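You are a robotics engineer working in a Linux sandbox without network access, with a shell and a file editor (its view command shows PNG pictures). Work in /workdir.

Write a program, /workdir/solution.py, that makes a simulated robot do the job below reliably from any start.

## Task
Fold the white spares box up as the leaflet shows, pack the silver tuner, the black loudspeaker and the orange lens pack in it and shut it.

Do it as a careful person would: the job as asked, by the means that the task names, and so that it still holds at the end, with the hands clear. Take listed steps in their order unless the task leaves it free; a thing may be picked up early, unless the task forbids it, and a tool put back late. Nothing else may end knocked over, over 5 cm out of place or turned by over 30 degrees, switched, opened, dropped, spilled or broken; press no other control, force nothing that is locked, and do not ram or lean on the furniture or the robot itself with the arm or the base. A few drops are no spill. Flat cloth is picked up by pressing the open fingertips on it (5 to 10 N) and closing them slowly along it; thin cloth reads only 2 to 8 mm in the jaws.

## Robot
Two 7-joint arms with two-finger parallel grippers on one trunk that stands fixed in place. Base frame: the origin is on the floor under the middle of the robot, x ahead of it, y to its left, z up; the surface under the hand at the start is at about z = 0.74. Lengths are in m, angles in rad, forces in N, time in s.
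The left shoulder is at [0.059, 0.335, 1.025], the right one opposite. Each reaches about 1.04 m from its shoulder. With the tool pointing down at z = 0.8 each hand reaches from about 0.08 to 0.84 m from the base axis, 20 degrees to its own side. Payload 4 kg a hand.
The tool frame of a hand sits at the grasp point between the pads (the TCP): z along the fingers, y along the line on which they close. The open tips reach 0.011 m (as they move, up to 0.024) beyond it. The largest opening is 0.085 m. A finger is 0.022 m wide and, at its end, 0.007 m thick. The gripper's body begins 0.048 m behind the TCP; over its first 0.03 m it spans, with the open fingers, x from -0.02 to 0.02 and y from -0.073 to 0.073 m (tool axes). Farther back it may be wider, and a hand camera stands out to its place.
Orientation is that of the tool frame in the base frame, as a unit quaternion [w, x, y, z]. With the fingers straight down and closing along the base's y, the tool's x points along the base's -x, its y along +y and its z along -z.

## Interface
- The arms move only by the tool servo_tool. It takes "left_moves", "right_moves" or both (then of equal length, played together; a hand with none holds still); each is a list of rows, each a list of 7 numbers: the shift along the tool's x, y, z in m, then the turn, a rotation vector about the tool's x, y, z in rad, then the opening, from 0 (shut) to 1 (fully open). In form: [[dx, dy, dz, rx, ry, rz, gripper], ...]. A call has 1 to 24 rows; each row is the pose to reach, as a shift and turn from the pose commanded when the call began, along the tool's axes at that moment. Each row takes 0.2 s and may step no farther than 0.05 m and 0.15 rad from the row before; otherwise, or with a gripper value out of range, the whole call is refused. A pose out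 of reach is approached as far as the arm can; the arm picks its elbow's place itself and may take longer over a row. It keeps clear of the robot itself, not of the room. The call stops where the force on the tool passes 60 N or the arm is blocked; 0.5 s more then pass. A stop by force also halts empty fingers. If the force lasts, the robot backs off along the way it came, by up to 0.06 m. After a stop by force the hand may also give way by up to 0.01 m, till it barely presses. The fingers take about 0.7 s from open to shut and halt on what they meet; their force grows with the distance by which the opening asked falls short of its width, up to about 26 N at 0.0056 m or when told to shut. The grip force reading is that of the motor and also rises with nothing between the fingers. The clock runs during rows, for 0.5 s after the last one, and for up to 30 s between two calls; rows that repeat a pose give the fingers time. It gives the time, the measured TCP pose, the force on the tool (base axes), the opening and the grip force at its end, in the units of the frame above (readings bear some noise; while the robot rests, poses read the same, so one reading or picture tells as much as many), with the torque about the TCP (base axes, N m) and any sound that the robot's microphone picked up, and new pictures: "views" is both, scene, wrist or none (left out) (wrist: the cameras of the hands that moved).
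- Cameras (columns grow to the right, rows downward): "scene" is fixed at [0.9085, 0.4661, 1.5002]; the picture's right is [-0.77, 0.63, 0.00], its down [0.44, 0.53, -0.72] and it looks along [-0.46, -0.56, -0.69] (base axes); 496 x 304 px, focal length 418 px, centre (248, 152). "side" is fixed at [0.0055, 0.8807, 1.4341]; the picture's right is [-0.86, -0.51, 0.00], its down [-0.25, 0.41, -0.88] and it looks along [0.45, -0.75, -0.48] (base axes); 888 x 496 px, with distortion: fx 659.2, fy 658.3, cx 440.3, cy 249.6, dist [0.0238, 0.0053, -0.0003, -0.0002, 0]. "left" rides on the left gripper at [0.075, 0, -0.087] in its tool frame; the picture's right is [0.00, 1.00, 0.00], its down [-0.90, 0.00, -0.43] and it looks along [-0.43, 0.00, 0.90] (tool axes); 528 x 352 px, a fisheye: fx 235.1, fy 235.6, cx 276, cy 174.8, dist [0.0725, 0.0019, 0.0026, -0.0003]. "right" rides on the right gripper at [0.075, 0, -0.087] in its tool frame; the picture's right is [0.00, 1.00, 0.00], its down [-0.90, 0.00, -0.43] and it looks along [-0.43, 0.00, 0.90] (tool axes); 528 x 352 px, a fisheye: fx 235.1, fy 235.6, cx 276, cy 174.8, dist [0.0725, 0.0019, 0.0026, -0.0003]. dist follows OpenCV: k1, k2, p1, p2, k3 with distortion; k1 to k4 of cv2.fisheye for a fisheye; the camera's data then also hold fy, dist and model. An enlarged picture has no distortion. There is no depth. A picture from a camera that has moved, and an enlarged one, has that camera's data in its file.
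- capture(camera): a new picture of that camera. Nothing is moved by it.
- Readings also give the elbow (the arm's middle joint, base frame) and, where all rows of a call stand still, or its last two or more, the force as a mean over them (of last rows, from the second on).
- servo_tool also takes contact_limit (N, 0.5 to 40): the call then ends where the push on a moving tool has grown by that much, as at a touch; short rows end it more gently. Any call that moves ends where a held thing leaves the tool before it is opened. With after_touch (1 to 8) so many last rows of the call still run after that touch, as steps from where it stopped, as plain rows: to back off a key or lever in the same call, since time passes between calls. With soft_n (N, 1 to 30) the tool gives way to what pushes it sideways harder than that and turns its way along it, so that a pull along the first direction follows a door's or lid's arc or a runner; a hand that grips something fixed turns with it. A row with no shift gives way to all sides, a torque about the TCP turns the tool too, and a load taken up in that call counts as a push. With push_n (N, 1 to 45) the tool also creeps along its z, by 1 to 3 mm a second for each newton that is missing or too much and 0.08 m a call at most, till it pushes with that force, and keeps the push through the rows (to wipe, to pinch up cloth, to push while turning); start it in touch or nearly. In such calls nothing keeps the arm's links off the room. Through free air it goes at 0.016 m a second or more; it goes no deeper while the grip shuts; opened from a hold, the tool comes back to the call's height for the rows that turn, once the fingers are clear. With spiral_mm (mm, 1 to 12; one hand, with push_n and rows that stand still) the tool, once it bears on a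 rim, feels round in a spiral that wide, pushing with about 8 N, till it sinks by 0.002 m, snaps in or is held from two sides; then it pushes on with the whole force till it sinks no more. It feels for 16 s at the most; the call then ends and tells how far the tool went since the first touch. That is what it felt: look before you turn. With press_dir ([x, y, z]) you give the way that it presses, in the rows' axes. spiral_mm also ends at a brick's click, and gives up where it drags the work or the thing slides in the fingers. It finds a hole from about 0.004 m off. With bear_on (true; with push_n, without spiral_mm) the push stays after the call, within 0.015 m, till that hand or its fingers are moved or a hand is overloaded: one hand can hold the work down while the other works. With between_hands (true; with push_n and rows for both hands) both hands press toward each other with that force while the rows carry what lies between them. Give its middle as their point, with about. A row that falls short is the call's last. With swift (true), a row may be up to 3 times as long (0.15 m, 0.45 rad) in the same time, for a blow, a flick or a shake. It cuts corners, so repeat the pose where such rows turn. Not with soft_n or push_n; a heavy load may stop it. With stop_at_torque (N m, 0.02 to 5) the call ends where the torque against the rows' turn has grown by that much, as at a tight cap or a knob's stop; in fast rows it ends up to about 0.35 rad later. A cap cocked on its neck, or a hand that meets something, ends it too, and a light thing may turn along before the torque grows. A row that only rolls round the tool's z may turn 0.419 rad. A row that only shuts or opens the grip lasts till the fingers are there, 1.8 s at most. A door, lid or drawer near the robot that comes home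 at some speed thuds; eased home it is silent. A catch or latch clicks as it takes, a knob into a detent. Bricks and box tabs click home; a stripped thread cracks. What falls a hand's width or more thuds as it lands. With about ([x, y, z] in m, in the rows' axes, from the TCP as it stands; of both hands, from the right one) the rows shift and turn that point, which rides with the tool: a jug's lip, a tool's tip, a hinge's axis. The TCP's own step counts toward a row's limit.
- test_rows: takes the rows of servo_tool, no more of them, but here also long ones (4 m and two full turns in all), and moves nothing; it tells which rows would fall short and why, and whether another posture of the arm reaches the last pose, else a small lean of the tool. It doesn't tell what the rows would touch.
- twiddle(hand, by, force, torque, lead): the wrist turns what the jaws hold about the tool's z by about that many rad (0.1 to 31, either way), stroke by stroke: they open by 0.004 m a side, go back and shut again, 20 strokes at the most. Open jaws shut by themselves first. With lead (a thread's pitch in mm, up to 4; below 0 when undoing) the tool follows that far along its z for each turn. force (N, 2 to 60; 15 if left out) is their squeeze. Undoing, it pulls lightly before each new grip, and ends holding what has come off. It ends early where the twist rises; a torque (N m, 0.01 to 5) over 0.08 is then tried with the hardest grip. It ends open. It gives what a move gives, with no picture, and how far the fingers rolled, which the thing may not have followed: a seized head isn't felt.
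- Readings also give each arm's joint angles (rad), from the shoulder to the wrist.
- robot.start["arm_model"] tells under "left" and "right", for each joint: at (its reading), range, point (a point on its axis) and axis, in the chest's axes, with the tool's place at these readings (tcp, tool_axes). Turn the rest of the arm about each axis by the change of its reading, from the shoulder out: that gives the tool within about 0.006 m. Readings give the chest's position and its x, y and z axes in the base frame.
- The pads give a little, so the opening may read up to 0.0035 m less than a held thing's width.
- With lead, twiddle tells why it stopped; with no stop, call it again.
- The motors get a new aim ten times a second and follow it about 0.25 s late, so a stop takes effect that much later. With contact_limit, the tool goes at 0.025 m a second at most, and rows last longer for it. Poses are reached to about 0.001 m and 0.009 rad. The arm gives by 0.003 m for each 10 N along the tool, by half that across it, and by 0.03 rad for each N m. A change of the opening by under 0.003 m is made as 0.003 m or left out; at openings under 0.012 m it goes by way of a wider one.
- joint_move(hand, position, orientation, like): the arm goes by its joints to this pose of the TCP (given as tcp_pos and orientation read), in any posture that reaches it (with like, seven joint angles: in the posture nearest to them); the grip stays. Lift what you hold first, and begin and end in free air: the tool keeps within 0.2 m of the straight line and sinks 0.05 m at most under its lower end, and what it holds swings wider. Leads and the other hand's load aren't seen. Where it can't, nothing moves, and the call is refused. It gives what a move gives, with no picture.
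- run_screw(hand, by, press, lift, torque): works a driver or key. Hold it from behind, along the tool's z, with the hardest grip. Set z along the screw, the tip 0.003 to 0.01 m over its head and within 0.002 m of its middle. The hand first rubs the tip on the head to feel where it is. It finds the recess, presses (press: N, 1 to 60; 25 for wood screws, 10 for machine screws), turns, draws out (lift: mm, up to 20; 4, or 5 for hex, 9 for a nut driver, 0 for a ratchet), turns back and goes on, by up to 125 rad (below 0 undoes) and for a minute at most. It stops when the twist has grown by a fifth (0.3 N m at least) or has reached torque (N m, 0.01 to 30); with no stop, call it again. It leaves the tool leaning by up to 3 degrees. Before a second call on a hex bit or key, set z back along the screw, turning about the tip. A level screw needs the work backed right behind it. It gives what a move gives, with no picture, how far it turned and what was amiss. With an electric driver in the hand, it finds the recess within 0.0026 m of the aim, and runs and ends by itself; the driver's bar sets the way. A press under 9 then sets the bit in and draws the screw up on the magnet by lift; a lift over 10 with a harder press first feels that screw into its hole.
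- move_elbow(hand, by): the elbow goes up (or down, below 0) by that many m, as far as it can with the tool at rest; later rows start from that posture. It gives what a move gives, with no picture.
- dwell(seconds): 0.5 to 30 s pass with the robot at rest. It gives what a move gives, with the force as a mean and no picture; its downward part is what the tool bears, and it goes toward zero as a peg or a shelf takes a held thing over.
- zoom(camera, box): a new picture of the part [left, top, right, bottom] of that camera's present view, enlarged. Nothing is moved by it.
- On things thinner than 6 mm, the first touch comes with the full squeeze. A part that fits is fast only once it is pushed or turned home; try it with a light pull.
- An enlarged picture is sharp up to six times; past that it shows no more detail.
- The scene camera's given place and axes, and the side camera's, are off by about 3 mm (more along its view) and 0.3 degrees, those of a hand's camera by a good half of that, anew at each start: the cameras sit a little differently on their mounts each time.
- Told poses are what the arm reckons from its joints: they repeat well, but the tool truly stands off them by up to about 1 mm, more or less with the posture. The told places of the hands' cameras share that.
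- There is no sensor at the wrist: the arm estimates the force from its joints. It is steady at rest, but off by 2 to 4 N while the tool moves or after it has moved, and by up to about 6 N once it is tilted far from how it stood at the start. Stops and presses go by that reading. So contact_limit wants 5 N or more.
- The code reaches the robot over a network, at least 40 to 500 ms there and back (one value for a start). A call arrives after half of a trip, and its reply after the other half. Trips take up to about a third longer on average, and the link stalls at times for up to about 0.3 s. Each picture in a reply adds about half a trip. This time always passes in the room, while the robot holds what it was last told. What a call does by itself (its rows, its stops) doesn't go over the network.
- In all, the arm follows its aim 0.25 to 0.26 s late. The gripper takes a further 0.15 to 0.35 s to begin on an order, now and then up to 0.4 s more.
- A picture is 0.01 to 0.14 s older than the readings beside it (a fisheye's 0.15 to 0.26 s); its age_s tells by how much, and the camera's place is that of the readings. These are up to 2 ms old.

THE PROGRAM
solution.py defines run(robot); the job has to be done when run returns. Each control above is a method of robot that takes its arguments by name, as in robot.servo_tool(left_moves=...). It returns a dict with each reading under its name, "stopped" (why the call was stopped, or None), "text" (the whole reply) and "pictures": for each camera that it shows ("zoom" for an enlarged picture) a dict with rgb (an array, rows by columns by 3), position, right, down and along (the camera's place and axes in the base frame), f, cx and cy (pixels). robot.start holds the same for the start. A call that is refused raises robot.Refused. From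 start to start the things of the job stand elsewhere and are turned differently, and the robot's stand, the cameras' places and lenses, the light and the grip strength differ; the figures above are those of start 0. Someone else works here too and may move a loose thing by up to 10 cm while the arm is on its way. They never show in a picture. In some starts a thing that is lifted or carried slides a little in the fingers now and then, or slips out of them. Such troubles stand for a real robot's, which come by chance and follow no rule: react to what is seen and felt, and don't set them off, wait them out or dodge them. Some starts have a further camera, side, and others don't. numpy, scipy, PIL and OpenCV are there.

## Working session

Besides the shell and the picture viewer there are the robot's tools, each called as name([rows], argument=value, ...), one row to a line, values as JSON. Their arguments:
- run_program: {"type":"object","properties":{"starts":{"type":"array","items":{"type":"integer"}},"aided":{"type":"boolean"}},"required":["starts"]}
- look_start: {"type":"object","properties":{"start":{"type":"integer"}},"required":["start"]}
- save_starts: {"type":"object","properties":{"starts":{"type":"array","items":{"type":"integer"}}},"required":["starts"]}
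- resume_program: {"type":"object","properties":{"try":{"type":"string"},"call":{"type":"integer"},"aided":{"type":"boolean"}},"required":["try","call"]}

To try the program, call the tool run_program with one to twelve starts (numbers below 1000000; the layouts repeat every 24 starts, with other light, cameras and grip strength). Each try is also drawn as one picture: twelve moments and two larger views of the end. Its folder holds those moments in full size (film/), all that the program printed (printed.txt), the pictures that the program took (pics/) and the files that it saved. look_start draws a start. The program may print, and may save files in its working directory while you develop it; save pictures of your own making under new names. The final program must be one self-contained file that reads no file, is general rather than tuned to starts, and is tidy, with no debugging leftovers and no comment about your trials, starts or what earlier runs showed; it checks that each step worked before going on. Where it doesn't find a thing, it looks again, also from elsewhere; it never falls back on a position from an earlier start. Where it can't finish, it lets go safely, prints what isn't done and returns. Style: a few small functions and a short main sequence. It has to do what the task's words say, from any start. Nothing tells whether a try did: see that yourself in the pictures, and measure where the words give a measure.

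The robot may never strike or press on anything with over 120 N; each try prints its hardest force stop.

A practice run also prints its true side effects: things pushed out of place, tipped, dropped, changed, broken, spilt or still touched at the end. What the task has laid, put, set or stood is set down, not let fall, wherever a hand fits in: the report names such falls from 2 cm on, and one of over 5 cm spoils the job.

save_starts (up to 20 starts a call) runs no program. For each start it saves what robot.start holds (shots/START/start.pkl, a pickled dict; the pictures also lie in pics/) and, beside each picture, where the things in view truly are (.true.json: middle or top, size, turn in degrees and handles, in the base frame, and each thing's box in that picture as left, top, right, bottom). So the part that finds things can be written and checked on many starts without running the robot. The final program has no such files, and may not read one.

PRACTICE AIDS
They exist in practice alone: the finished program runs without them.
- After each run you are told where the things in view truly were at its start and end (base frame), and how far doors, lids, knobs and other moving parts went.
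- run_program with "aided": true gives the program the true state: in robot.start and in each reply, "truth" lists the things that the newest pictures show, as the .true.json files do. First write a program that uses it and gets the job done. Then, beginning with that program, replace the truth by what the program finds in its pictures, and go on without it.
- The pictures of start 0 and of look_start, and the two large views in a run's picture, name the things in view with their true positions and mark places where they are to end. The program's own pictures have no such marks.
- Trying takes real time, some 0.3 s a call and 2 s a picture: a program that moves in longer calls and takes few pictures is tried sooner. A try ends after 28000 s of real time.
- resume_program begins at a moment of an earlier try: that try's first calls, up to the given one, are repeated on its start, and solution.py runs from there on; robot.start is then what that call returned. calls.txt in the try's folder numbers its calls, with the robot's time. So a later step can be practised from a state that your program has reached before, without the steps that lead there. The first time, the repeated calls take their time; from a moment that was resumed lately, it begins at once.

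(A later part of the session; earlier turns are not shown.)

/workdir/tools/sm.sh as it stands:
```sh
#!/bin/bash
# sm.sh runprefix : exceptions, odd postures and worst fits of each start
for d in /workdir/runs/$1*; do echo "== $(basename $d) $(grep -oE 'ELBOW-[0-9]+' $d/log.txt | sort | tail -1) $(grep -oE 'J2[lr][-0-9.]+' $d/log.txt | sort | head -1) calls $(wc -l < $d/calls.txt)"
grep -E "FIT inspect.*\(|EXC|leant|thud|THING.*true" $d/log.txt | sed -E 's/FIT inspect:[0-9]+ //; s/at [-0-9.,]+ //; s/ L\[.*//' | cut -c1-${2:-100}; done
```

run_program(starts=[38,39,42,44,45,46], aided=true)

```text
start 38: the program ran to its end; ended at 663 s after 314 calls; force stops 0; side effects: none; picture: runs/105_start38/film.png
truly, at the start (base frame, m): white spares box middle [0.6, -0.157, 0.741], turned -178.0 degrees; silver tuner middle [0.685, 0.132, 0.748], turned -36.0 degrees; white spares box inside top [0.6, -0.159, 0.743], turned -178.0 degrees; black loudspeaker middle [0.603, 0.225, 0.749], turned 48.0 degrees; orange lens pack middle [0.852, 0.101, 0.75], turned 76.0 degrees; white spares box right back ear middle [0.492, -0.266, 0.741], turned to 0.0 degrees (shut 90.0, open 0.0); white spares box right side middle [0.489, -0.16, 0.741], turned to 0.0 degrees (shut 90.0, open 0.0); white spares box back wall middle [0.603, -0.263, 0.741], turned to -0.0 degrees (shut 90.0, open 0.0); white spares box right lid wing middle [0.505, -0.37, 0.741], turned to 0.0 degrees (shut 90.0, open 0.0); white spares box inner wall middle [0.595, 0.004, 0.741], turned to 0.0 degrees (shut 90.0, open 0.0); white spares box right front ear middle [0.486, -0.053, 0.741], turned to -0.0 degrees (shut 90.0, open 0.0); white spares box lid middle [0.606, -0.364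, 0.741], turned to 0.0 degrees (shut 90.0, open 0.0); white spares box wall top middle [0.596, -0.023, 0.741], turned to -0.0 degrees (shut 90.0, open 0.0); white spares box front wall middle [0.597, -0.051, 0.741], turned to -0.0 degrees (shut 90.0, open 0.0); white spares box left back ear middle [0.714, -0.26, 0.741], turned to 0.0 degrees (shut 90.0, open 0.0); white spares box left side middle [0.711, -0.154, 0.741], turned to 0.0 degrees (shut 90.0, open 0.0)
truly, at the end (base frame, m): white spares box middle [0.549, -0.012, 0.741], turned -179.0 degrees; silver tuner middle [0.59, 0.007, 0.751], turned 1.0 degrees; white spares box inside top [0.549, -0.014, 0.743], turned -179.0 degrees; black loudspeaker middle [0.554, -0.052, 0.752], turned 1.0 degrees; orange lens pack middle [0.514, 0.005, 0.753], turned 1.0 degrees; white spares box right back ear middle [0.491, -0.092, 0.766], turned to 89.5 degrees (shut 90.0, open 0.0); white spares box wall top middle [0.548, 0.066, 0.791], turned to 88.9 degrees (shut 90.0, open 0.0); black panel frame middle [0.566, 0.415, 0.744], turned -90.0 degrees; white spares box back wall middle [0.55, -0.094, 0.766], turned to 89.2 degrees (shut 90.0, open 0.0); white spares box front wall middle [0.548, 0.07, 0.766], turned to 89.4 degrees (shut 90.0, open 0.0); white spares box inner wall middle [0.548, 0.062, 0.766], turned to 90.2 degrees (shut 90.0, open 0.0); white spares box left front ear middle [0.606, 0.067, 0.766], turned to 89.6 degrees (shut 90.0, open 0.0); white spares box right lid wing middle [0.47, -0.016, 0.769], turned to 99.8 degrees (shut 90.0, open 0.0); white spares box lid flap middle [0.548, 0.059, 0.765], turned to 87.3 degrees (shut 90.0, open 0.0); white spares box right front ear middle [0.491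, 0.065, 0.766], turned to 89.6 degrees (shut 90.0, open 0.0); white spares box right side middle [0.463, -0.013, 0.766], turned to 90.2 degrees (shut 90.0, open 0.0)
truly, parts that move: white spares box right back ear turns from 90 (shut) to 0 (open) degrees: 0 at the start, -78.1 to 165.8 on the way, 89.5 at the end; white spares box right side turns from 90 (shut) to 0 (open) degrees: 0 at the start, -0.1 to 160.9 on the way, 90.2 at the end; white spares box back wall turns from 90 (shut) to 0 (open) degrees: -0 at the start, -2.1 to 90.5 on the way, 89.2 at the end; white spares box right lid wing turns from 90 (shut) to 0 (open) degrees: 0 at the start, -0.2 to 169.1 on the way, 99.8 at the end; white spares box inner wall turns from 90 (shut) to 0 (open) degrees: 0 at the start, 0 to 135.8 on the way, 90.2 at the end; white spares box right front ear turns from 90 (shut) to 0 (open) degrees: -0 at the start, -78.2 to 165.5 on the way, 89.6 at the end; white spares box lid turns from 90 (shut) to 0 (open) degrees: 0 at the start, -1 to 92.7 on the way, 92.7 at the end; white spares box wall top turns from 90 (shut) to 0 (open) degrees: -0 at the start, -0 to 90.7 on the way, 88.9 at the end
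The box is folded, packed and shut.

start 39: the program ran to its end; ended at 632 s after 298 calls; force stops 0; side effects: none; picture: runs/105_start39/film.png
truly, at the start (base frame, m): white spares box middle [0.481, -0.183, 0.741], turned -179.0 degrees; silver tuner middle [0.729, -0.017, 0.748], turned -84.0 degrees; white spares box inside top [0.481, -0.184, 0.743], turned -179.0 degrees; black loudspeaker middle [0.443, 0.066, 0.749], turned 107.0 degrees; orange lens pack middle [0.63, 0.024, 0.75], turned 16.0 degrees; white spares box back wall middle [0.483, -0.289, 0.741], turned to -0.0 degrees (shut 90.0, open 0.0); white spares box left back ear middle [0.594, -0.287, 0.741], turned to 0.0 degrees (shut 90.0, open 0.0); white spares box lid middle [0.484, -0.39, 0.741], turned to 0.0 degrees (shut 90.0, open 0.0); white spares box left lid wing middle [0.585, -0.392, 0.741], turned to 0.0 degrees (shut 90.0, open 0.0); white spares box right back ear middle [0.372, -0.29, 0.741], turned to 0.0 degrees (shut 90.0, open 0.0); white spares box left side middle [0.592, -0.181, 0.741], turned to 0.0 degrees (shut 90.0, open 0.0); white spares box right lid wing middle [0.383, -0.394, 0.741], turned to 0.0 degrees (shut 90.0, open 0.0); white spares box right side middle [0.37, -0.184, 0.741], turned to 0.0 degrees (shut 90.0, open 0.0); white spares box lid flap middle [0.485, -0.486, 0.741], turned to 0.0 degrees (shut 90.0, open 0.0); black panel frame middle [0.466, 0.265, 0.744], turned -90.0 degrees; white spares box front wall middle [0.48, -0.076, 0.741], turned to -0.0 degrees (shut 90.0, open 0.0)
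truly, at the end (base frame, m): white spares box middle [0.5, -0.072, 0.741], turned -180.0 degrees; silver tuner middle [0.548, -0.055, 0.751], turned 7.0 degrees; white spares box inside top [0.5, -0.074, 0.743], turned -180.0 degrees; black loudspeaker middle [0.504, -0.111, 0.752], turned 180.0 degrees; orange lens pack middle [0.466, -0.052, 0.753], turned 2.0 degrees; black panel frame middle [0.466, 0.265, 0.744], turned -90.0 degrees; white spares box right back ear middle [0.441, -0.15, 0.766], turned to 89.7 degrees (shut 90.0, open 0.0); white spares box back wall middle [0.5, -0.154, 0.766], turned to 87.7 degrees (shut 90.0, open 0.0); small diffuser middle [0.646, 0.255, 0.761], turned -90.0 degrees; white spares box lid middle [0.5, -0.079, 0.788], turned to 94.5 degrees (shut 90.0, open 0.0); white spares box wall top middle [0.5, 0.007, 0.791], turned to 87.6 degrees (shut 90.0, open 0.0); white spares box left back ear middle [0.559, -0.15, 0.766], turned to 89.7 degrees (shut 90.0, open 0.0); white spares box front wall middle [0.5, 0.01, 0.766], turned to 89.4 degrees (shut 90.0, open 0.0); white spares box right lid wing middle [0.421, -0.076, 0.769], turned to 98.7 degrees (shut 90.0, open 0.0); white spares box inner wall middle [0.5, 0.003, 0.767], turned to 91.6 degrees (shut 90.0, open 0.0); white spares box right side middle [0.414, -0.072, 0.766], turned to 89.6 degrees (shut 90.0, open 0.0)
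truly, parts that move: white spares box back wall turns from 90 (shut) to 0 (open) degrees: -0 at the start, -2.2 to 90.5 on the way, 87.7 at the end; white spares box left back ear turns from 90 (shut) to 0 (open) degrees: 0 at the start, -78.9 to 169.1 on the way, 89.7 at the end; white spares box lid turns from 90 (shut) to 0 (open) degrees: 0 at the start, -1 to 94.5 on the way, 94.5 at the end; white spares box left lid wing turns from 90 (shut) to 0 (open) degrees: 0 at the start, 0 to 168 on the way, 92.6 at the end; white spares box right back ear turns from 90 (shut) to 0 (open) degrees: 0 at the start, -77 to 168 on the way, 89.7 at the end; white spares box left side turns from 90 (shut) to 0 (open) degrees: 0 at the start, 0 to 161.3 on the way, 89.2 at the end; white spares box right lid wing turns from 90 (shut) to 0 (open) degrees: 0 at the start, 0 to 168.7 on the way, 98.7 at the end; white spares box right side turns from 90 (shut) to 0 (open) degrees: 0 at the start, 0 to 160.5 on the way, 89.6 at the end
The box is folded, packed and shut.

start 42: the program ran to its end; ended at 573 s after 306 calls; force stops 1, the hardest at 60 N; side effects: none; picture: runs/105_start42/film.png
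truly, at the start (base frame, m): white spares box middle [0.563, -0.049, 0.741], turned 168.0 degrees; silver tuner middle [0.52, 0.269, 0.748], turned 164.0 degrees; white spares box inside top [0.563, -0.05, 0.743], turned 168.0 degrees; black loudspeaker middle [0.679, 0.177, 0.749], turned -99.0 degrees; orange lens pack middle [0.458, 0.176, 0.75], turned 43.0 degrees; black panel frame middle [0.516, 0.465, 0.744], turned -90.0 degrees; white spares box right back ear middle [0.433, -0.129, 0.741], turned to 0.0 degrees (shut 90.0, open 0.0); white spares box right side middle [0.455, -0.025, 0.741], turned to 0.0 degrees (shut 90.0, open 0.0); white spares box back wall middle [0.541, -0.153, 0.741], turned to -0.0 degrees (shut 90.0, open 0.0); white spares box right lid wing middle [0.42, -0.233, 0.741], turned to 0.0 degrees (shut 90.0, open 0.0); white spares box lid middle [0.52, -0.251, 0.741], turned to 0.0 degrees (shut 90.0, open 0.0); small diffuser middle [0.696, 0.455, 0.761], turned -90.0 degrees; white spares box right front ear middle [0.477, 0.08, 0.741], turned to -0.0 degrees (shut 90.0, open 0.0); white spares box inner wall middle [0.597, 0.109, 0.741], turned to 0.0 degrees (shut 90.0, open 0.0); white spares box left back ear middle [0.65, -0.175, 0.741], turned to 0.0 degrees (shut 90.0, open 0.0); white spares box front wall middle [0.586, 0.055, 0.741], turned to -0.0 degrees (shut 90.0, open 0.0)
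truly, at the end (base frame, m): white spares box middle [0.549, 0.039, 0.741], turned -180.0 degrees; silver tuner middle [0.584, 0.058, 0.751], turned -180.0 degrees; white spares box inside top [0.549, 0.037, 0.743], turned -180.0 degrees; black loudspeaker middle [0.551, -0.001, 0.752], turned -180.0 degrees; orange lens pack middle [0.513, 0.058, 0.753], turned -1.0 degrees; white spares box right back ear middle [0.49, -0.04, 0.766], turned to 89.5 degrees (shut 90.0, open 0.0); white spares box wall top middle [0.549, 0.117, 0.79], turned to 91.0 degrees (shut 90.0, open 0.0); black panel frame middle [0.516, 0.465, 0.744], turned -90.0 degrees; white spares box back wall middle [0.549, -0.044, 0.766], turned to 87.6 degrees (shut 90.0, open 0.0); white spares box front wall middle [0.549, 0.121, 0.766], turned to 89.4 degrees (shut 90.0, open 0.0); white spares box inner wall middle [0.549, 0.114, 0.766], turned to 88.1 degrees (shut 90.0, open 0.0); white spares box left front ear middle [0.606, 0.117, 0.766], turned to 89.6 degrees (shut 90.0, open 0.0); white spares box right lid wing middle [0.469, 0.034, 0.768], turned to 96.3 degrees (shut 90.0, open 0.0); white spares box lid flap middle [0.549, 0.109, 0.764], turned to 85.0 degrees (shut 90.0, open 0.0); white spares box right front ear middle [0.491, 0.117, 0.766], turned to 89.6 degrees (shut 90.0, open 0.0); white spares box lid middle [0.549, 0.032, 0.787], turned to 94.7 degrees (shut 90.0, open 0.0)
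truly, parts that move: white spares box right back ear turns from 90 (shut) to 0 (open) degrees: 0 at the start, -75.8 to 166.8 on the way, 89.5 at the end; white spares box right side turns from 90 (shut) to 0 (open) degrees: 0 at the start, 0 to 160.8 on the way, 89.6 at the end; white spares box back wall turns from 90 (shut) to 0 (open) degrees: -0 at the start, -2.3 to 90.5 on the way, 87.6 at the end; white spares box right lid wing turns from 90 (shut) to 0 (open) degrees: 0 at the start, 0 to 166.9 on the way, 96.3 at the end; white spares box lid turns from 90 (shut) to 0 (open) degrees: 0 at the start, -1.5 to 94.7 on the way, 94.7 at the end; white spares box right front ear turns from 90 (shut) to 0 (open) degrees: -0 at the start, -75.8 to 167.7 on the way, 89.6 at the end; white spares box inner wall turns from 90 (shut) to 0 (open) degrees: 0 at the start, 0 to 109.9 on the way, 88.1 at the end; white spares box left back ear turns from 90 (shut) to 0 (open) degrees: 0 at the start, -78.9 to 167.9 on the way, 89.5 at the end
raise_sides: stopped in row 3 (left hand): the force on the tool passed its limit at 60 N (the readings are from after the stop); the commanded pose is now the measured one
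The box is folded, packed and shut.

start 44: the program ran to its end; ended at 621 s after 337 calls; force stops 0; side effects: none; picture: runs/105_start44/film.png
truly, at the start (base frame, m): white spares box middle [0.559, -0.072, 0.741], turned -149.0 degrees; silver tuner middle [0.473, 0.208, 0.748], turned -174.0 degrees; white spares box inside top [0.56, -0.073, 0.743], turned -149.0 degrees; black loudspeaker middle [0.587, 0.264, 0.749], turned -128.0 degrees; orange lens pack middle [0.696, 0.1, 0.75], turned 27.0 degrees; white spares box right back ear middle [0.52, -0.22, 0.741], turned to 0.0 degrees (shut 90.0, open 0.0); white spares box right side middle [0.464, -0.13, 0.741], turned to 0.0 degrees (shut 90.0, open 0.0); white spares box back wall middle [0.615, -0.163, 0.741], turned to -0.0 degrees (shut 90.0, open 0.0); white spares box right lid wing middle [0.583, -0.304, 0.741], turned to 0.0 degrees (shut 90.0, open 0.0); white spares box right front ear middle [0.408, -0.038, 0.741], turned to -0.0 degrees (shut 90.0, open 0.0); white spares box inner wall middle [0.475, 0.066, 0.741], turned to 0.0 degrees (shut 90.0, open 0.0); white spares box lid middle [0.667, -0.249, 0.741], turned to 0.0 degrees (shut 90.0, open 0.0); white spares box front wall middle [0.504, 0.019, 0.741], turned to -0.0 degrees (shut 90.0, open 0.0); black panel frame middle [0.516, 0.465, 0.744], turned -90.0 degrees; white spares box wall top middle [0.489, 0.042, 0.741], turned to -0.0 degrees (shut 90.0, open 0.0); white spares box left front ear middle [0.598, 0.078, 0.741], turned to -0.0 degrees (shut 90.0, open 0.0)
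truly, at the end (base frame, m): white spares box middle [0.554, 0.033, 0.741], turned 180.0 degrees; silver tuner middle [0.588, 0.053, 0.751], turned -180.0 degrees; white spares box inside top [0.554, 0.032, 0.743], turned 180.0 degrees; black loudspeaker middle [0.557, -0.008, 0.752], turned -179.0 degrees; orange lens pack middle [0.52, 0.051, 0.753], turned 0.0 degrees; white spares box right back ear middle [0.494, -0.045, 0.766], turned to 89.6 degrees (shut 90.0, open 0.0); white spares box wall top middle [0.554, 0.112, 0.791], turned to 90.1 degrees (shut 90.0, open 0.0); white spares box back wall middle [0.553, -0.049, 0.766], turned to 87.7 degrees (shut 90.0, open 0.0); black panel frame middle [0.516, 0.465, 0.744], turned -90.0 degrees; white spares box front wall middle [0.554, 0.115, 0.766], turned to 89.4 degrees (shut 90.0, open 0.0); white spares box inner wall middle [0.554, 0.108, 0.766], turned to 89.1 degrees (shut 90.0, open 0.0); white spares box right lid wing middle [0.474, 0.029, 0.769], turned to 97.4 degrees (shut 90.0, open 0.0); white spares box left front ear middle [0.611, 0.112, 0.766], turned to 89.6 degrees (shut 90.0, open 0.0); white spares box lid middle [0.554, 0.026, 0.788], turned to 94.3 degrees (shut 90.0, open 0.0); white spares box lid flap middle [0.554, 0.104, 0.765], turned to 85.4 degrees (shut 90.0, open 0.0); white spares box right side middle [0.467, 0.034, 0.766], turned to 89.6 degrees (shut 90.0, open 0.0)
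truly, parts that move: white spares box right back ear turns from 90 (shut) to 0 (open) degrees: 0 at the start, -74.3 to 162.8 on the way, 89.6 at the end; white spares box right side turns from 90 (shut) to 0 (open) degrees: 0 at the start, 0 to 159.9 on the way, 89.6 at the end; white spares box back wall turns from 90 (shut) to 0 (open) degrees: -0 at the start, -2.9 to 90.5 on the way, 87.7 at the end; white spares box right lid wing turns from 90 (shut) to 0 (open) degrees: 0 at the start, 0 to 168.4 on the way, 97.4 at the end; white spares box right front ear turns from 90 (shut) to 0 (open) degrees: -0 at the start, -74.3 to 166 on the way, 89.6 at the end; white spares box inner wall turns from 90 (shut) to 0 (open) degrees: 0 at the start, 0 to 110.4 on the way, 89.1 at the end; white spares box lid turns from 90 (shut) to 0 (open) degrees: 0 at the start, -1.6 to 94.3 on the way, 94.3 at the end; white spares box front wall turns from 90 (shut) to 0 (open) degrees: -0 at the start, -0 to 93 on the way, 89.4 at the end
The box is folded, packed and shut.

start 45: the program ran to its end; ended at 548 s after 292 calls; force stops 0; side effects: none; picture: runs/105_start45/film.png
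truly, at the start (base frame, m): white spares box middle [0.553, -0.109, 0.741], turned -166.0 degrees; silver tuner middle [0.447, 0.189, 0.748], turned 74.0 degrees; white spares box inside top [0.553, -0.11, 0.743], turned -166.0 degrees; black loudspeaker middle [0.66, 0.108, 0.749], turned 67.0 degrees; orange lens pack middle [0.591, 0.275, 0.75], turned -152.0 degrees; white spares box right side middle [0.445, -0.136, 0.741], turned to 0.0 degrees (shut 90.0, open 0.0); white spares box back wall middle [0.579, -0.212, 0.741], turned to -0.0 degrees (shut 90.0, open 0.0); white spares box right back ear middle [0.471, -0.238, 0.741], turned to 0.0 degrees (shut 90.0, open 0.0); white spares box front wall middle [0.527, -0.005, 0.741], turned to -0.0 degrees (shut 90.0, open 0.0); white spares box left side middle [0.661, -0.081, 0.741], turned to 0.0 degrees (shut 90.0, open 0.0); white spares box right front ear middle [0.419, -0.032, 0.741], turned to -0.0 degrees (shut 90.0, open 0.0); white spares box wall top middle [0.52, 0.022, 0.741], turned to -0.0 degrees (shut 90.0, open 0.0); white spares box left back ear middle [0.686, -0.184, 0.741], turned to 0.0 degrees (shut 90.0, open 0.0); white spares box inner wall middle [0.513, 0.048, 0.741], turned to 0.0 degrees (shut 90.0, open 0.0); white spares box left front ear middle [0.634, 0.023, 0.741], turned to -0.0 degrees (shut 90.0, open 0.0); white spares box lid middle [0.604, -0.309, 0.741], turned to 0.0 degrees (shut 90.0, open 0.0)
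truly, at the end (base frame, m): white spares box middle [0.507, 0.049, 0.741], turned -180.0 degrees; silver tuner middle [0.549, 0.07, 0.751], turned 0.0 degrees; white spares box inside top [0.507, 0.047, 0.743], turned -180.0 degrees; black loudspeaker middle [0.507, 0.012, 0.752], turned 0.0 degrees; orange lens pack middle [0.47, 0.069, 0.753], turned 180.0 degrees; white spares box right back ear middle [0.448, -0.03, 0.766], turned to 89.5 degrees (shut 90.0, open 0.0); white spares box back wall middle [0.507, -0.034, 0.766], turned to 87.6 degrees (shut 90.0, open 0.0); black panel frame middle [0.466, 0.465, 0.744], turned -90.0 degrees; white spares box wall top middle [0.507, 0.127, 0.791], turned to 86.6 degrees (shut 90.0, open 0.0); white spares box lid middle [0.507, 0.042, 0.788], turned to 94.1 degrees (shut 90.0, open 0.0); white spares box left back ear middle [0.566, -0.03, 0.766], turned to 89.5 degrees (shut 90.0, open 0.0); white spares box front wall middle [0.507, 0.131, 0.766], turned to 89.4 degrees (shut 90.0, open 0.0); small diffuser middle [0.646, 0.455, 0.761], turned -90.0 degrees; white spares box inner wall middle [0.507, 0.124, 0.767], turned to 92.5 degrees (shut 90.0, open 0.0); white spares box right lid wing middle [0.428, 0.044, 0.769], turned to 98.1 degrees (shut 90.0, open 0.0); white spares box left front ear middle [0.564, 0.127, 0.766], turned to 89.6 degrees (shut 90.0, open 0.0)
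truly, parts that move: white spares box right side turns from 90 (shut) to 0 (open) degrees: 0 at the start, 0 to 160.5 on the way, 89.3 at the end; white spares box back wall turns from 90 (shut) to 0 (open) degrees: -0 at the start, -2.1 to 90.5 on the way, 87.6 at the end; white spares box right back ear turns from 90 (shut) to 0 (open) degrees: 0 at the start, -77 to 168.3 on the way, 89.5 at the end; white spares box front wall turns from 90 (shut) to 0 (open) degrees: -0 at the start, -0 to 92.1 on the way, 89.4 at the end; white spares box left side turns from 90 (shut) to 0 (open) degrees: 0 at the start, 0 to 161.1 on the way, 89.2 at the end; white spares box right front ear turns from 90 (shut) to 0 (open) degrees: -0 at the start, -77 to 168.6 on the way, 89.6 at the end; white spares box wall top turns from 90 (shut) to 0 (open) degrees: -0 at the start, -0 to 91 on the way, 86.6 at the end; white spares box left back ear turns from 90 (shut) to 0 (open) degrees: 0 at the start, -78.5 to 169 on the way, 89.5 at the end
carry: nothing is in the jaws
The box is folded, packed and shut.

start 46: the program ran to its end; ended at 589 s after 262 calls; force stops 1, the hardest at 60 N; side effects: none; picture: runs/105_start46/film.png
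truly, at the start (base frame, m): white spares box middle [0.636, -0.137, 0.741], turned -178.0 degrees; silver tuner middle [0.527, 0.225, 0.748], turned -139.0 degrees; white spares box inside top [0.636, -0.138, 0.743], turned -178.0 degrees; black loudspeaker middle [0.665, 0.168, 0.749], turned 102.0 degrees; orange lens pack middle [0.756, 0.201, 0.75], turned -49.0 degrees; white spares box right side middle [0.525, -0.14, 0.741], turned to 0.0 degrees (shut 90.0, open 0.0); white spares box right back ear middle [0.528, -0.245, 0.741], turned to 0.0 degrees (shut 90.0, open 0.0); white spares box back wall middle [0.639, -0.243, 0.741], turned to -0.0 degrees (shut 90.0, open 0.0); white spares box right front ear middle [0.522, -0.032, 0.741], turned to -0.0 degrees (shut 90.0, open 0.0); white spares box right lid wing middle [0.541, -0.35, 0.741], turned to 0.0 degrees (shut 90.0, open 0.0); white spares box front wall middle [0.633, -0.03, 0.741], turned to -0.0 degrees (shut 90.0, open 0.0); white spares box lid middle [0.642, -0.344, 0.741], turned to 0.0 degrees (shut 90.0, open 0.0); black panel frame middle [0.566, 0.415, 0.744], turned -90.0 degrees; white spares box wall top middle [0.633, -0.002, 0.741], turned to -0.0 degrees (shut 90.0, open 0.0); white spares box left side middle [0.747, -0.134, 0.741], turned to 0.0 degrees (shut 90.0, open 0.0); white spares box inner wall middle [0.632, 0.025, 0.741], turned to 0.0 degrees (shut 90.0, open 0.0)
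truly, at the end (base frame, m): white spares box middle [0.545, -0.009, 0.741], turned -179.0 degrees; silver tuner middle [0.574, 0.011, 0.751], turned -179.0 degrees; white spares box inside top [0.545, -0.011, 0.743], turned -179.0 degrees; black loudspeaker middle [0.549, -0.047, 0.752], turned -179.0 degrees; orange lens pack middle [0.509, 0.009, 0.753], turned 1.0 degrees; white spares box right back ear middle [0.487, -0.088, 0.766], turned to 89.4 degrees (shut 90.0, open 0.0); white spares box wall top middle [0.544, 0.069, 0.79], turned to 93.2 degrees (shut 90.0, open 0.0); black panel frame middle [0.566, 0.415, 0.744], turned -90.0 degrees; white spares box back wall middle [0.546, -0.092, 0.766], turned to 87.6 degrees (shut 90.0, open 0.0); white spares box front wall middle [0.544, 0.072, 0.766], turned to 89.4 degrees (shut 90.0, open 0.0); white spares box inner wall middle [0.545, 0.065, 0.766], turned to 85.9 degrees (shut 90.0, open 0.0); white spares box left front ear middle [0.602, 0.07, 0.766], turned to 89.6 degrees (shut 90.0, open 0.0); white spares box right lid wing middle [0.466, -0.015, 0.769], turned to 98.2 degrees (shut 90.0, open 0.0); white spares box right front ear middle [0.487, 0.068, 0.766], turned to 89.6 degrees (shut 90.0, open 0.0); white spares box lid flap middle [0.545, 0.061, 0.764], turned to 85.0 degrees (shut 90.0, open 0.0); white spares box lid middle [0.545, -0.016, 0.787], turned to 94.6 degrees (shut 90.0, open 0.0)
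truly, parts that move: white spares box right side turns from 90 (shut) to 0 (open) degrees: 0 at the start, -0.1 to 160.9 on the way, 89.9 at the end; white spares box right back ear turns from 90 (shut) to 0 (open) degrees: 0 at the start, -77.9 to 169.2 on the way, 89.4 at the end; white spares box back wall turns from 90 (shut) to 0 (open) degrees: -0 at the start, -2.1 to 90.5 on the way, 87.6 at the end; white spares box right front ear turns from 90 (shut) to 0 (open) degrees: -0 at the start, -78 to 166.6 on the way, 89.6 at the end; white spares box right lid wing turns from 90 (shut) to 0 (open) degrees: 0 at the start, -0.2 to 167.5 on the way, 98.2 at the end; white spares box front wall turns from 90 (shut) to 0 (open) degrees: -0 at the start, -0 to 90.8 on the way, 89.4 at the end; white spares box lid turns from 90 (shut) to 0 (open) degrees: 0 at the start, -1 to 94.6 on the way, 94.6 at the end; white spares box wall top turns from 90 (shut) to 0 (open) degrees: -0 at the start, -0 to 97.4 on the way, 93.2 at the end
raise_sides: stopped in row 3 (left hand): the force on the tool passed its limit at 60 N (the readings are from after the stop); the commanded pose is now the measured one
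The box is folded, packed and shut.
```

```bash
cd /workdir; for r in 105_start42 105_start46 100_start33; do echo == $r; grep -n -B7 -A12 "passed its limit" runs/$r/log.txt | cut -c1-170 | head -40; done; sh tools/sm.sh 105
```

```text
== 105_start42
33-[39] 64s crack:770: L[1,-14,4]F[0,-1,38]w0 R[134,11,32]F[17,4,6]w0 box[0,-2,1]y0t0 NS=42 
34-[40] 66s crack:772: L[1,-14,4]F[0,-2,39]w0 R[154,10,8]F[0,-2,-1]w0 box[0,-2,1]y0t0 NS=16 
35-[41] 70s fold:743: L[1,-14,4]F[-1,-1,38]w0 R[66,4,25]F[14,4,20]w0 box[0,-2,1]y0t0 NBE=-20 NS=145 NFE=-20 
36-[42] 71s seek:227: L[1,-14,4]F[-1,-1,39]w0 R[60,4,15]F[12,4,19]w0 box[0,-2,1]y0t0 NBE=-76 NS=161 NFE=-76 
37-[43] 72s fold:749: L[1,-14,4]F[0,-1,39]w0 R[107,3,72]F[-1,0,-1]w0 box[0,-2,1]y0t0 NBE=-36 NS=82 NFE=-36 
38-[44] 76s fold:740: L[1,-14,4]F[0,-1,39]w0 R[-162,10,5]F[0,-1,-1]w0 box[0,-2,1]y0t0 
39-[45] 77s crack:758: L[1,-14,4]F[-1,-1,39]w0 R[-153,10,0]F[-2,-1,0]w0 box[0,-2,1]y0t0 
40:   > stopped in row 3 (left hand): the force on the tool passed its limit at 60 N (the readings are from after the stop); the commanded pose is now the measured one
41-[46] 78s crack:761 EXC stopped in row 3 (left hand): the force on the tool passed i: L[1,-14,6]F[-1,2,4]w6 R[-146,8,3]F[-2,0,-1]w0 box[1,-3,2]y-0t0 
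42-[47] 80s let_go:667: L[1,-16,88]F[0,1,-1]w0 R[-147,9,90]F[0,1,-2]w0 box[1,-3,2]y-0t0 
43-[48] 82s inspect:540: L[1,-272,148]F[1,2,0]w0 R[99,71,200]F[-2,1,-1]w0 box[1,-3,2]y-0t0 
44-[49] FIT inspect:544 q0.70 at 564.2,-138.5,180.5 err 1.1,-1.8,0.4 NS 83(82) FS 66 NFE -35(-35) FFE -2(0) NBE -36(-35) FBE 8(0) 
45-[50] 86s hold:794: L[0,-15,76]F[-1,2,0]w0 R[98,72,199]F[-2,1,-1]w0 box[1,-2,2]y-0t0 
46-[51] FIT confirm:555 q0.71 at 564.7,-138.5,180.5 err 1.5,-1.9,0.3 
47-[52] 88s press:649: L[0,-17,4]F[2,-2,24]w0 R[99,72,200]F[-2,1,-1]w0 box[1,-2,1]y-0t0 
48-[53] 89s press:653: L[0,-17,4]F[1,1,32]w1 R[99,72,200]F[-2,1,-1]w0 box[1,-2,1]y-0t0 
49-[54] 92s fold:740: L[0,-17,4]F[1,1,33]w1 R[-162,11,7]F[-2,1,-1]w0 box[1,-2,1]y-0t0 
50-[55] 93s crack:758: L[0,-17,4]F[1,1,32]w1 R[-153,10,0]F[-2,1,1]w0 box[1,-2,1]y-0t0 
51-[56] 94s crack:761: L[0,-17,4]F[3,-1,34]w1 R[-145,12,2]F[-17,0,-2]w0 box[2,-2,1]y-0t0 FS=4 
52-[57] 95s crack:761: L[0,-17,4]F[3,0,33]w1 R[-145,12,0]F[-16,1,0]w0 box[1,-2,1]y-0t0 FS=2 
== 105_start46
33-[37] 75s fold:743: L[1,-15,4]F[-5,0,33]w0 R[65,3,26]F[13,1,21]w0 box[-1,-1,1]y1t0 NS=145 NBE=-19 NFE=-19 
34-[38] 76s seek:227: L[1,-15,4]F[-5,0,33]w0 R[59,3,15]F[12,1,21]w0 box[-1,-1,1]y1t0 NS=161 NBE=-77 NFE=-77 
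35-[39] 77s seek:227: L[1,-15,4]F[-5,0,33]w0 R[59,3,15]F[10,-2,18]w0 box[-1,-1,1]y1t0 
36-[40] 78s seek:227: L[1,-15,4]F[-5,0,33]w0 R[59,3,16]F[9,-3,15]w0 box[-1,-1,1]y1t0 
37-[41] 80s fold:749: L[1,-15,4]F[-5,0,34]w0 R[108,4,72]F[1,-1,-1]w0 box[-1,-1,1]y1t0 NS=90 NBE=-41 NFE=-41 
38-[42] 84s fold:740: L[1,-15,4]F[-4,0,33]w0 R[-162,10,6]F[0,0,2]w0 box[-1,-1,1]y1t0 
39-[43] 86s crack:758: L[1,-15,4]F[-4,0,34]w0 R[-153,10,-1]F[-1,1,2]w0 box[-1,-1,1]y1t0 
40:   > stopped in row 3 (left hand): the force on the tool passed its limit at 60 N (the readings are from after the stop); the commanded pose is now the measured one
41-[44] 88s crack:761 EXC stopped in row 3 (left hand): the force on the tool passed i: L[1,-15,7]F[1,0,5]w10 R[-148,9,3]F[0,0,-1]w0 box[-1,-3,1]y0t0 
42-[45] 90s let_go:666: L[0,-17,5]F[0,0,5]w20 R[-148,9,3]F[0,0,-1]w0 box[-1,-3,1]y0t0 
43-[46] 91s let_go:667: L[-1,-18,87]F[-2,0,-1]w19 R[-148,9,89]F[-1,0,0]w0 box[-1,-5,1]y0t0 
44-[47] 94s inspect:540: L[0,-272,149]F[0,0,-1]w0 R[99,70,200]F[0,1,-1]w0 box[-1,-5,1]y0t0 
45-[48] FIT inspect:544 q0.72 at 562.0,-131.9,180.5 err 0.9,-0.7,-0.1 NS 86(90) FS 64 NFE -39(-41) FFE 59(0) NBE -35(-41) FBE 7(0) 
46-[49] 98s hold:794: L[-1,-16,76]F[-1,0,0]w0 R[100,75,200]F[0,1,-1]w0 box[1,-1,1]y0t0 
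47-[50] FIT confirm:555 q0.72 at 562.0,-132.4,180.5 err 0.8,-1.2,-0.2 
48-[51] 100s press:649: L[0,-17,4]F[1,-1,23]w0 R[101,75,200]F[0,1,-1]w0 box[1,-1,1]y0t0 
49-[52] 102s press:653: L[-1,-17,4]F[1,0,33]w0 R[101,75,200]F[0,1,-1]w0 box[1,-1,1]y0t0 
50-[53] 106s fold:740: L[-1,-17,4]F[1,0,33]w0 R[-161,10,5]F[0,0,1]w0 box[1,-1,1]y0t0 
51-[54] 107s crack:758: L[-1,-17,4]F[1,0,33]w0 R[-152,10,-1]F[0,1,0]w0 box[1,-1,1]y0t0 
52-[55] 108s crack:761: L[-1,-17,4]F[2,0,34]w0 R[-145,11,3]F[-14,0,-1]w0 box[1,-1,1]y-0t0 FS=4 
== 100_start33
24-[28] FIT confirm:550 q0.78 at 561.8,-133.8,181.5 err 0.1,1.1,0.3 
25-[29] 62s press:636: L[0,-14,4]F[4,-2,20]w0 R[106,68,201]F[1,-2,0]w0 box[0,1,1]y-0t0 
26-[30] 63s press:640: L[0,-14,4]F[-2,1,34]w0 R[106,68,201]F[1,-2,0]w0 box[0,1,1]y-0t0 
27-[31] 66s fold:727: L[0,-14,4]F[-2,1,35]w0 R[162,10,6]F[0,-2,0]w0 box[0,1,1]y-0t0 
28-[32] 67s crack:745: L[0,-14,4]F[-2,1,35]w0 R[153,9,0]F[0,-1,1]w0 box[0,1,1]y-0t0 
29-[33] 69s crack:748: L[0,-14,4]F[-3,1,34]w0 R[147,10,0]F[16,-2,7]w0 box[1,1,1]y-0t0 
30-[34] 70s crack:748: L[0,-14,4]F[-3,1,33]w0 R[147,10,0]F[18,-2,7]w0 box[0,1,1]y-0t0 
31:   > stopped in row 2 (left hand): the force on the tool passed its limit at 60 N (the readings are from after the stop); the commanded pose is now the measured one
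32-[35] 71s crack:757 EXC stopped in row 2 (left hand): the force on the tool passed i: L[0,-14,6]F[2,-1,4]w0 R[146,10,0]F[0,-1,0]w0 box[-2,0,1]y0t0 
33-[36] 73s let_go:654: L[-1,-14,87]F[1,-1,1]w0 R[146,10,90]F[0,-2,0]w0 box[-2,0,1]y0t0 
34-[37] 75s inspect:535: L[-1,-270,149]F[0,0,2]w0 R[99,71,200]F[1,-1,-2]w0 box[-2,0,1]y0t0 
35-[38] FIT inspect:539 q0.79 at 566.3,-132.9,182.5 err 0.7,1.4,0.1 NS 12(0) FS 0 NFE -3(0) FFE -2(0) NBE 28(0) FBE -4(0) 
36-[39] 80s hold:781: L[0,-14,76]F[0,0,1]w0 R[103,70,200]F[1,-2,-1]w0 box[0,1,1]y-0t0 
37-[40] FIT confirm:550 q0.80 at 566.8,-132.9,182.5 err 1.2,1.5,0.1 
38-[41] 82s press:636: L[0,-16,4]F[4,-4,25]w1 R[103,69,200]F[1,-2,-1]w0 box[0,3,1]y-0t0 
39-[42] 84s press:640: L[0,-16,3]F[-1,1,29]w2 R[103,69,200]F[1,-2,-2]w0 box[0,3,1]y-0t0 
40-[43] 86s fold:727: L[0,-16,3]F[0,1,30]w2 R[163,10,5]F[0,-1,-1]w0 box[0,3,1]y-0t0 
41-[44] 88s crack:745: L[0,-16,3]F[0,1,30]w2 R[153,11,-1]F[1,0,-2]w0 box[0,3,1]y-0t0 
42-[45] 89s crack:748: L[0,-16,3]F[-1,1,29]w2 R[147,10,-1]F[17,0,5]w0 box[0,3,1]y-0t0 
43-[46] 91s crack:757: L[0,-16,3]F[-5,1,27]w2g4 R[133,13,31]F[16,1,6]w0 box[-2,3,1]y2t0 NS=37 
== 105_start38 ELBOW-596  calls 314
[7] THING silver tuner guess 467,-86 true [0.685, 0.132, 0.748]
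[7] THING silver tuner guess 519,9 true [0.685, 0.132, 0.748]
[67] q0.74 err 1.6,-1.7,-0.0 NS 87(89) FS 82(84) NFE -36(-41) FFE -36(-38) NBE -35(-41) FBE -39 
[80] q0.76 err 2.1,-1.7,-0.1 NBE 85(86) FBE 86(89) NS 82(84) FS 84 
[93] q0.77 err 1.2,-2.4,0.2 NFE 85(86) FFE 90(92) NS 82(84) FS 76 
[127] q0.68 err -2.2,-2.1,1.3 FW 39(52) WT 4(10) IW 96(72) 
[156] q0.64 err -1.8,-1.6,0.9 FW 89(89) WT 64(89) IW 81(90) 
[176] q0.74 err 2.1,-1.7,0.1 BW 26(26) 
[222] q0.72 err 2.3,0.4,0.1 NW 98(100) FW 100 F 50(53) BW 22(23) 
[314] q0.70 err 0.8,-0.1,-0.1 BW 100(89) L 92 F 88(87) 
== 105_start39 ELBOW-642  calls 298
[56] q0.73 err 0.1,-1.2,0.0 NS 92(88) FS 89(88) NFE -42(-40) FFE -42(-40) NBE -42(-40) FBE -40(-40) 
[69] q0.71 err 0.6,-1.3,0.0 NBE 83(87) FBE 73(87) NS 82(84) FS 86(84) 
[82] q0.75 err 0.4,-1.0,0.1 NFE 85(87) FFE 94(91) NS 83(84) FS 81(82) 
[114] q0.59 err 0.1,-1.2,0.1 FW 88(89) WT 59(86) IW 45(93) 
[134] q0.74 err -0.4,-0.9,0.2 BW 26(26) 
[178] q0.71 err 1.5,0.5,0.0 NW 101(99) FW 98(98) F 53(52) BW 23(23) 
[280] q0.64 err 1.2,-0.1,0.0 BW 86(87) L 89(91) F 88(88) 
[298] q0.66 err 1.1,-0.0,0.1 BW 87(88) L 90(94) F 88 
== 105_start42 ELBOW-602  calls 306
[46] 78s crack:761 EXC stopped in row 3 (left hand): the force on the tool passed i:
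[49] q0.70 err 1.1,-1.8,0.4 NS 83(82) FS 66 NFE -35(-35) FFE -2(0) NBE -36(-35) FBE 8(0) 
[68] q0.73 err 1.5,-2.2,0.1 NS 82(82) FS 88(86) NFE -35(-34) FFE -38(-39) NBE -35(-35) FBE -40 
[81] q0.74 err 0.8,-2.0,0.3 NBE 85(86) FBE 82(86) NS 84(82) FS 86 
[94] q0.75 err 1.6,-1.1,0.3 NFE 85(87) FFE 87(90) NS 76(78) FS 86 
[126] q0.69 err 2.2,-1.5,-0.1 FW 54(53) WT 46(50) IW 54(45) 
[154] q0.60 err 1.3,-1.9,0.3 FW 90(89) WT 88(91) IW 90(88) 
[174] q0.75 err 1.1,0.0,0.3 BW 24(25) 
[214] q0.71 err 1.4,0.1,0.1 NW 98(97) FW 99 F 53(50) BW 22(22) 
[306] q0.66 err 1.0,0.3,0.0 BW 100(88) L 92(95) F 88(85) 
== 105_start44   calls 337
[96] q0.75 err 1.4,-2.6,0.9 NS 85(85) FS 86(88) NFE -34(-36) FFE -37(-40) NBE -36(-36) FBE -42 
[109] q0.71 err 2.6,-0.6,0.7 NBE 84(84) FBE 94(88) NS 82(82) FS 81 
[122] q0.75 err 1.6,-1.9,0.4 NFE 64(86) FFE 86(91) NS 79(81) FS 79 
[154] q0.64 err 3.2,-2.4,0.4 FW 40(52) WT 56(48) IW 52(46) 
[184] q0.57 err 2.1,-2.5,0.5 FW 86(89) WT 57(92) IW 59(87) 
[204] q0.72 err 1.4,-0.3,1.1 BW 26(27) 
[246] q0.67 err 2.3,3.6,0.4 NW 97(98) FW 99 F 46(51) BW 24(23) 
[273] THING black loudspeaker guess 445,-361 true [0.587, 0.264, 0.749]
[337] q0.68 err 0.9,-0.6,0.9 BW 85(88) L 92(94) F 88(85) 
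== 105_start45 ELBOW-633  calls 292
[71] q0.74 err -0.3,-0.1,-0.0 NS 90(88) FS 88(86) NFE -41(-39) FFE -41(-39) NBE -40(-39) FBE -40(-39
[84] q0.71 err -0.1,-0.2,0.3 NBE 91(87) FBE 97(86) NS 82(83) FS 84(83) 
[97] q0.76 err 0.8,-1.0,-0.0 NFE 79(87) FFE 80(87) NS 82(83) FS 80(82) 
[129] q0.58 err -0.2,-1.6,0.2 FW 86(89) WT 44(90) IW 33(90) 
[149] q0.76 err 0.1,-0.9,0.3 BW 26(25) 
[190] q0.69 err 0.7,1.5,-0.2 NW 100(98) FW 98(98) F 53(51) BW 24(23) 
[292] q0.72 err 0.2,1.1,0.1 BW 86(88) L 92(94) F 88 
== 105_start46 ELBOW-621  calls 262
[44] 88s crack:761 EXC stopped in row 3 (left hand): the force on the tool passed i:
[48] q0.72 err 0.9,-0.7,-0.1 NS 86(90) FS 64 NFE -39(-41) FFE 59(0) NBE -35(-41) FBE 7(0) 
[67] q0.74 err 0.7,-0.3,-0.2 NS 87(90) FS 90(89) NFE -37(-41) FFE 125(-40) NBE -33(-41) FBE -39 
[80] q0.73 err 0.3,0.2,-0.3 NBE 80(88) FBE 95(87) NS 82(85) FS 85 
[93] q0.75 err 0.4,-1.0,-0.4 NFE 66(87) FFE 90(92) NS 83(86) FS 83 
[125] q0.60 err 0.2,-1.6,0.1 FW 88(89) WT 88(94) IW 90(85) 
[145] q0.74 err -0.6,-0.3,-0.3 BW 25(25) 
[187] q0.69 err -0.0,-0.3,0.2 NW 98(98) FW 103 F 54(52) BW 22(22) 
[262] q0.73 err 0.9,0.8,-0.2 BW 85(88) L 92(95) F 88(85) 
```

```bash
cd /workdir; grep -n -B12 -A6 "nothing is in" runs/105_start45/log.txt | cut -c1-170; grep -n -B3 -A14 "grasp" runs/105_start45/log.txt | head -60 | cut -c1-150; head -c 1500 runs/105_start42/calls.txt
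```

```text
192-[199] 368s carry:1020: L[65,-195,75]F[0,0,0]w85 R[0,330,200]F[-1,1,0]w0 box[1,2,1]y0t0 
193-[200] FIT confirm:555 q0.53 at 510.6,-20.7,179.9 err 0.9,-3.9,-0.1 
194-[201] THING silver tuner guess 445,180 at 446,181,74 err -0.7,-7.6,-0
195:[202] 369s grasp:970: L[63,-196,60]F[1,2,0]w66 R[0,330,200]F[0,1,1]w0 box[1,2,1]y0t0 
196:[203] 372s grasp:971: L[63,-196,4]F[0,0,1]w66 R[0,330,200]F[0,2,0]w0 box[1,2,1]y0t0 
197:[204] 374s grasp:974: L[64,-196,4]F[-1,-1,0]w38g32 R[0,330,200]F[0,1,0]w0 box[1,2,1]y0t0 
198-[205] 379s take_to:982: L[-33,-19,71]F[-1,1,0]w38g32 R[0,330,200]F[0,1,0]w0 box[1,2,1]y0t0 
199-[206] FIT confirm:555 q0.55 at 510.1,-20.2,179.9 err 0.3,-3.4,-0.1 
200-[207] 382s take_to:984: L[-34,-19,9]F[0,-1,6]w38g32 R[0,330,200]F[0,1,0]w0 box[1,2,1]y0t0 
201-[208] 383s let_go:666: L[-33,-19,5]F[-3,0,1]w47 R[0,330,200]F[0,1,1]w0 box[1,1,1]y0t0 
202-[209] 385s let_go:667: L[-33,-20,91]F[-1,1,1]w47 R[0,330,200]F[0,1,0]w0 box[1,1,1]y0t0 
203-[210] 390s inspect:540: L[0,-272,150]F[-1,0,-1]w0 R[52,90,200]F[1,2,0]w0 box[1,1,1]y0t0 
204-[211] FIT inspect:544 q0.66 at 511.1,-14.2,179.9 err 1.2,2.0,-0.1 
205-[212] 392s pack:1154: L[0,-270,150]F[-1,-1,-1]w0 R[0,330,200]F[0,1,2]w0 box[1,2,1]y0t0 
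206-[214] 400s search:624: L[-27,-125,260]F[-2,0,2]w0 R[0,330,200]F[-1,1,1]w0 box[1,2,1]y0t0 
207-[215] THING black loudspeaker guess 669,107 at 661,107,67 err 1.4,-1.4,-0
208-[216] 401s search:624: L[-67,-15,260]F[-1,0,1]w0 R[0,330,200]F[-1,1,1]w0 box[1,2,1]y0t0 
209-[218] 404s search:624: L[43,-234,260]F[-1,0,1]w0 R[0,330,200]F[-2,1,1]w0 box[1,2,1]y0t0 
210-[219] THING orange lens pack guess 601,276 at 591,273,27 err 0.0,-1.9,-1
211-[220] 407s carry:1020: L[-81,-288,75]F[0,0,2]w85 R[0,330,200]F[-1,1,2]w0 box[1,2,1]y0t0 
212-[221] FIT confirm:555 q0.49 at 510.6,-20.2,179.9 
213-[222] THING orange lens pack guess 591,273 at 591,274,27 err 0.4,-1.2,-1
214:[223] 409s grasp:970: L[-80,-288,60]F[-1,2,2]w68 R[0,330,200]F[-1,2,1]w0 box[1,2,1]y0t0 
215:[224] 412s grasp:971: L[-81,-288,4]F[0,0,1]w68 R[0,330,200]F[-1,1,1]w0 box[1,2,1]y0t0 
216:[225] 414s grasp:974: L[-81,-288,4]F[-1,0,0]w39g31 R[0,330,200]F[-1,2,2]w0 box[1,2,1]y0t0 
217-[226] 417s take_to:982: L[37,-19,70]F[-1,-1,0]w39g31 R[0,330,200]F[-1,1,2]w0 box[1,2,1]y0t0 
218-[227] FIT confirm:555 q0.51 at 510.6,-19.7,179.9 err 0.8,-3.5,-0.1 
219-[228] 421s take_to:984: L[37,-18,7]F[-2,0,7]w39g32 R[0,330,200]F[-1,1,2]w0 box[1,2,1]y0t0 
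220-[229] 422s let_go:666: L[38,-18,5]F[-2,0,2]w48 R[0,330,200]F[-1,1,2]w0 box[1,2,1]y0t0 
221-[230] 424s let_go:667: L[37,-18,90]F[-1,1,0]w48 R[0,330,200]F[0,1,1]w0 box[1,2,1]y0t0 
222-[231] 428s inspect:540: L[-1,-271,150]F[0,1,-1]w0 R[53,90,200]F[0,1,1]w0 box[1,2,1]y0t0 
223-[232] FIT inspect:544 q0.68 at 509.8,-14.0,179.9 err -0.0,2.3,-0.1 
224-[233] 432s pack:1154: L[-2,-270,150]F[-1,1,-1]w0 R[0,330,200]F[0,2,1]w0 box[0,2,1]y0t0 
225-[235] 439s search:624: L[-29,-125,260]F[-2,-1,-2]w0 R[0,329,200]F[0,2,1]w0 box[0,2,1]y0t0 
226-[236] THING black loudspeaker guess 668,109 at 660,108,67 err 0.4,0.2,-0
227-[237] 442s carry:1020: L[-152,-123,75]F[0,0,1]w85 R[0,330,200]F[1,2,1]w0 box[0,2,1]y0t0 
228-[238] FIT confirm:555 q0.49 at 510.3,-20.5,179.9 err 0.5,-4.3,-0.1 
229-[239] THING black loudspeaker guess 660,108 at 660,108,68 err 0.4,-0.1,0
230:[240] 443s grasp:970: L[-152,-122,60]F[-1,0,1]w60 R[0,330,200]F[1,2,1]w0 box[0,2,1]y0t0 
231:[241] 446s grasp:971: L[-151,-123,4]F[-2,0,1]w60 R[0,329,200]F[1,2,1]w0 box[0,2,1]y0t0 
232:[242] 448s grasp:974: L[-151,-122,4]F[0,-1,0]w6 R[0,329,200]F[1,2,1]w0 box[0,2,1]y0t0 
233-[243] 450s let_go:667: L[-152,-123,90]F[0,0,0]w6 R[1,330,201]F[1,2,2]w0 box[0,2,1]y0t0 
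234-[245] 457s inspect:540: L[-1,-270,150]F[-3,0,-1]w0 R[51,91,200]F[1,1,1]w0 box[0,2,1]y0t0 
235-[246] FIT inspect:544 q0.68 at 510.6,-14.2,179.9 err 0.7,2.0,-0.1 
236-[247] 460s pack:1154: L[0,-270,150]F[-3,0,0]w0 R[0,330,200]F[0,2,0]w0 box[1,2,1]y0t0 
237-[249] 468s search:624: L[-27,-126,260]F[-1,1,0]w0 R[1,330,200]F[2,2,0]w0 box[1,2,1]y0t0 
238-[250] THING black loudspeaker guess 740,178 at 730,174,68 err 0.9,-0.1,-1
239-[251] 471s carry:1020: L[-220,-189,75]F[-1,1,0]w85 R[1,330,200]F[2,2,0]w0 box[1,2,1]y0t0 
240-[252] FIT confirm:555 q0.48 at 510.6,-19.7,179.9 err 0.8,-3.6,-0.1 
241-[253] THING black loudspeaker guess 730,174 at 730,174,69 err 1.3,0.2,0
242:[254] 472s grasp:970: L[-220,-190,61]F[-2,2,0]w60 R[1,330,200]F[2,2,1]w0 box[1,2,1]y0t0 
243:[255] 475s grasp:971: L[-220,-190,4]F[-2,1,0]w60 R[1,330,200]F[2,2,1]w0 box[1,2,1]y0t0 
244:[256] 477s grasp:974: L[-220,-190,5]F[-2,1,-1]w32g32 R[1,330,200]F[2,2,1]w0 box[1,2,1]y0t0 
245-[257] 481s take_to:982: L[0,40,70]F[0,-2,-1]w32g31 R[1,330,200]F[2,2,1]w0 box[1,2,1]y0t0 
246-[258] FIT confirm:555 q0.54 at 510.1,-19.7,179.9 err 0.3,-3.5,-0.1 
247-[259] 485s take_to:984: L[-1,40,7]F[0,-2,6]w32g31 R[1,330,200]F[2,2,1]w0 box[1,2,1]y0t0 
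248-[260] 486s let_go:666: L[0,39,5]F[0,1,0]w41 R[1,330,200]F[2,2,1]w0 box[1,2,1]y0t0 
249-[261] 487s let_go:667: L[0,38,91]F[-1,0,-1]w41 R[1,330,200]F[2,2,0]w0 box[1,2,1]y0t0 
250-[262] 492s inspect:540: L[0,-270,151]F[-1,-1,-1]w0 R[52,90,200]F[0,2,1]w0 box[1,2,1]y0t0 
251-[263] FIT inspect:544 q0.68 at 510.6,-14.7,179.9 err 0.7,1.5,-0.1 
1 2.4 s joint_move
2 4.4 s joint_move
3 5.4 s servo_tool
4 5.4 s capture
5 11.2 s servo_tool
6 14.7 s servo_tool
7 14.8 s capture
8 16.3 s servo_tool
9 16.3 s capture
10 18.5 s servo_tool
11 18.6 s capture
12 20.6 s servo_tool
13 20.6 s capture
14 26.2 s servo_tool
15 27.1 s servo_tool
16 27.2 s capture
17 28.3 s servo_tool
18 33.7 s servo_tool
19 36.5 s servo_tool
20 36.5 s capture
21 40.5 s servo_tool
22 40.5 s capture
23 41.6 s servo_tool
24 42.6 s servo_tool
25 43.5 s servo_tool
26 45.9 s servo_tool
27 46.6 s servo_tool
28 47.6 s servo_tool
29 48.6 s servo_tool
30 52.1 s servo_tool
31 52.2 s capture
32 55.0 s servo_tool
33 55.1 s capture
34 57.2 s servo_tool
35 58.1 s servo_tool
36 60.5 s servo_tool
37 61.6 s servo_tool
38 62.8 s servo_tool
39 64.3 s servo_tool
40 66.2 s servo_tool
41 70.0 s servo_tool
42 71.0 s servo_tool
43 72.5 s servo_tool
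44 75.8 s servo_tool
45 77.0 s servo_tool
46 78.3 s servo_tool
47 79.8 s servo_tool
48 82.3 s servo_tool
49 82.4 s capture
50 85.5 s servo_tool
51 85.5 s capture
52 87.6 s servo_tool
53 88.6 s servo_tool
54 91.8 s servo_tool
55 93.0 s servo_tool
56 94.1 s servo_tool
57 94.9 s servo_tool
58 95.6 s servo_tool
59 97.4 s servo_tool
60 98.7 s servo_tool
61 102.5 s servo_tool
62 103.5 s servo_tool
63 104.4 s servo_tool
64 105.4 s servo_tool
65 106.9 s servo_tool
66 108.3 s servo_tool
67 110.8 s servo_tool
68 110.8 s capture
69 114.1 s servo_tool
70 114.1 s capture
71 116.2 s servo_tool
72 117.2 s servo_tool
73 119.3 s servo_tool
74 122.6 
```

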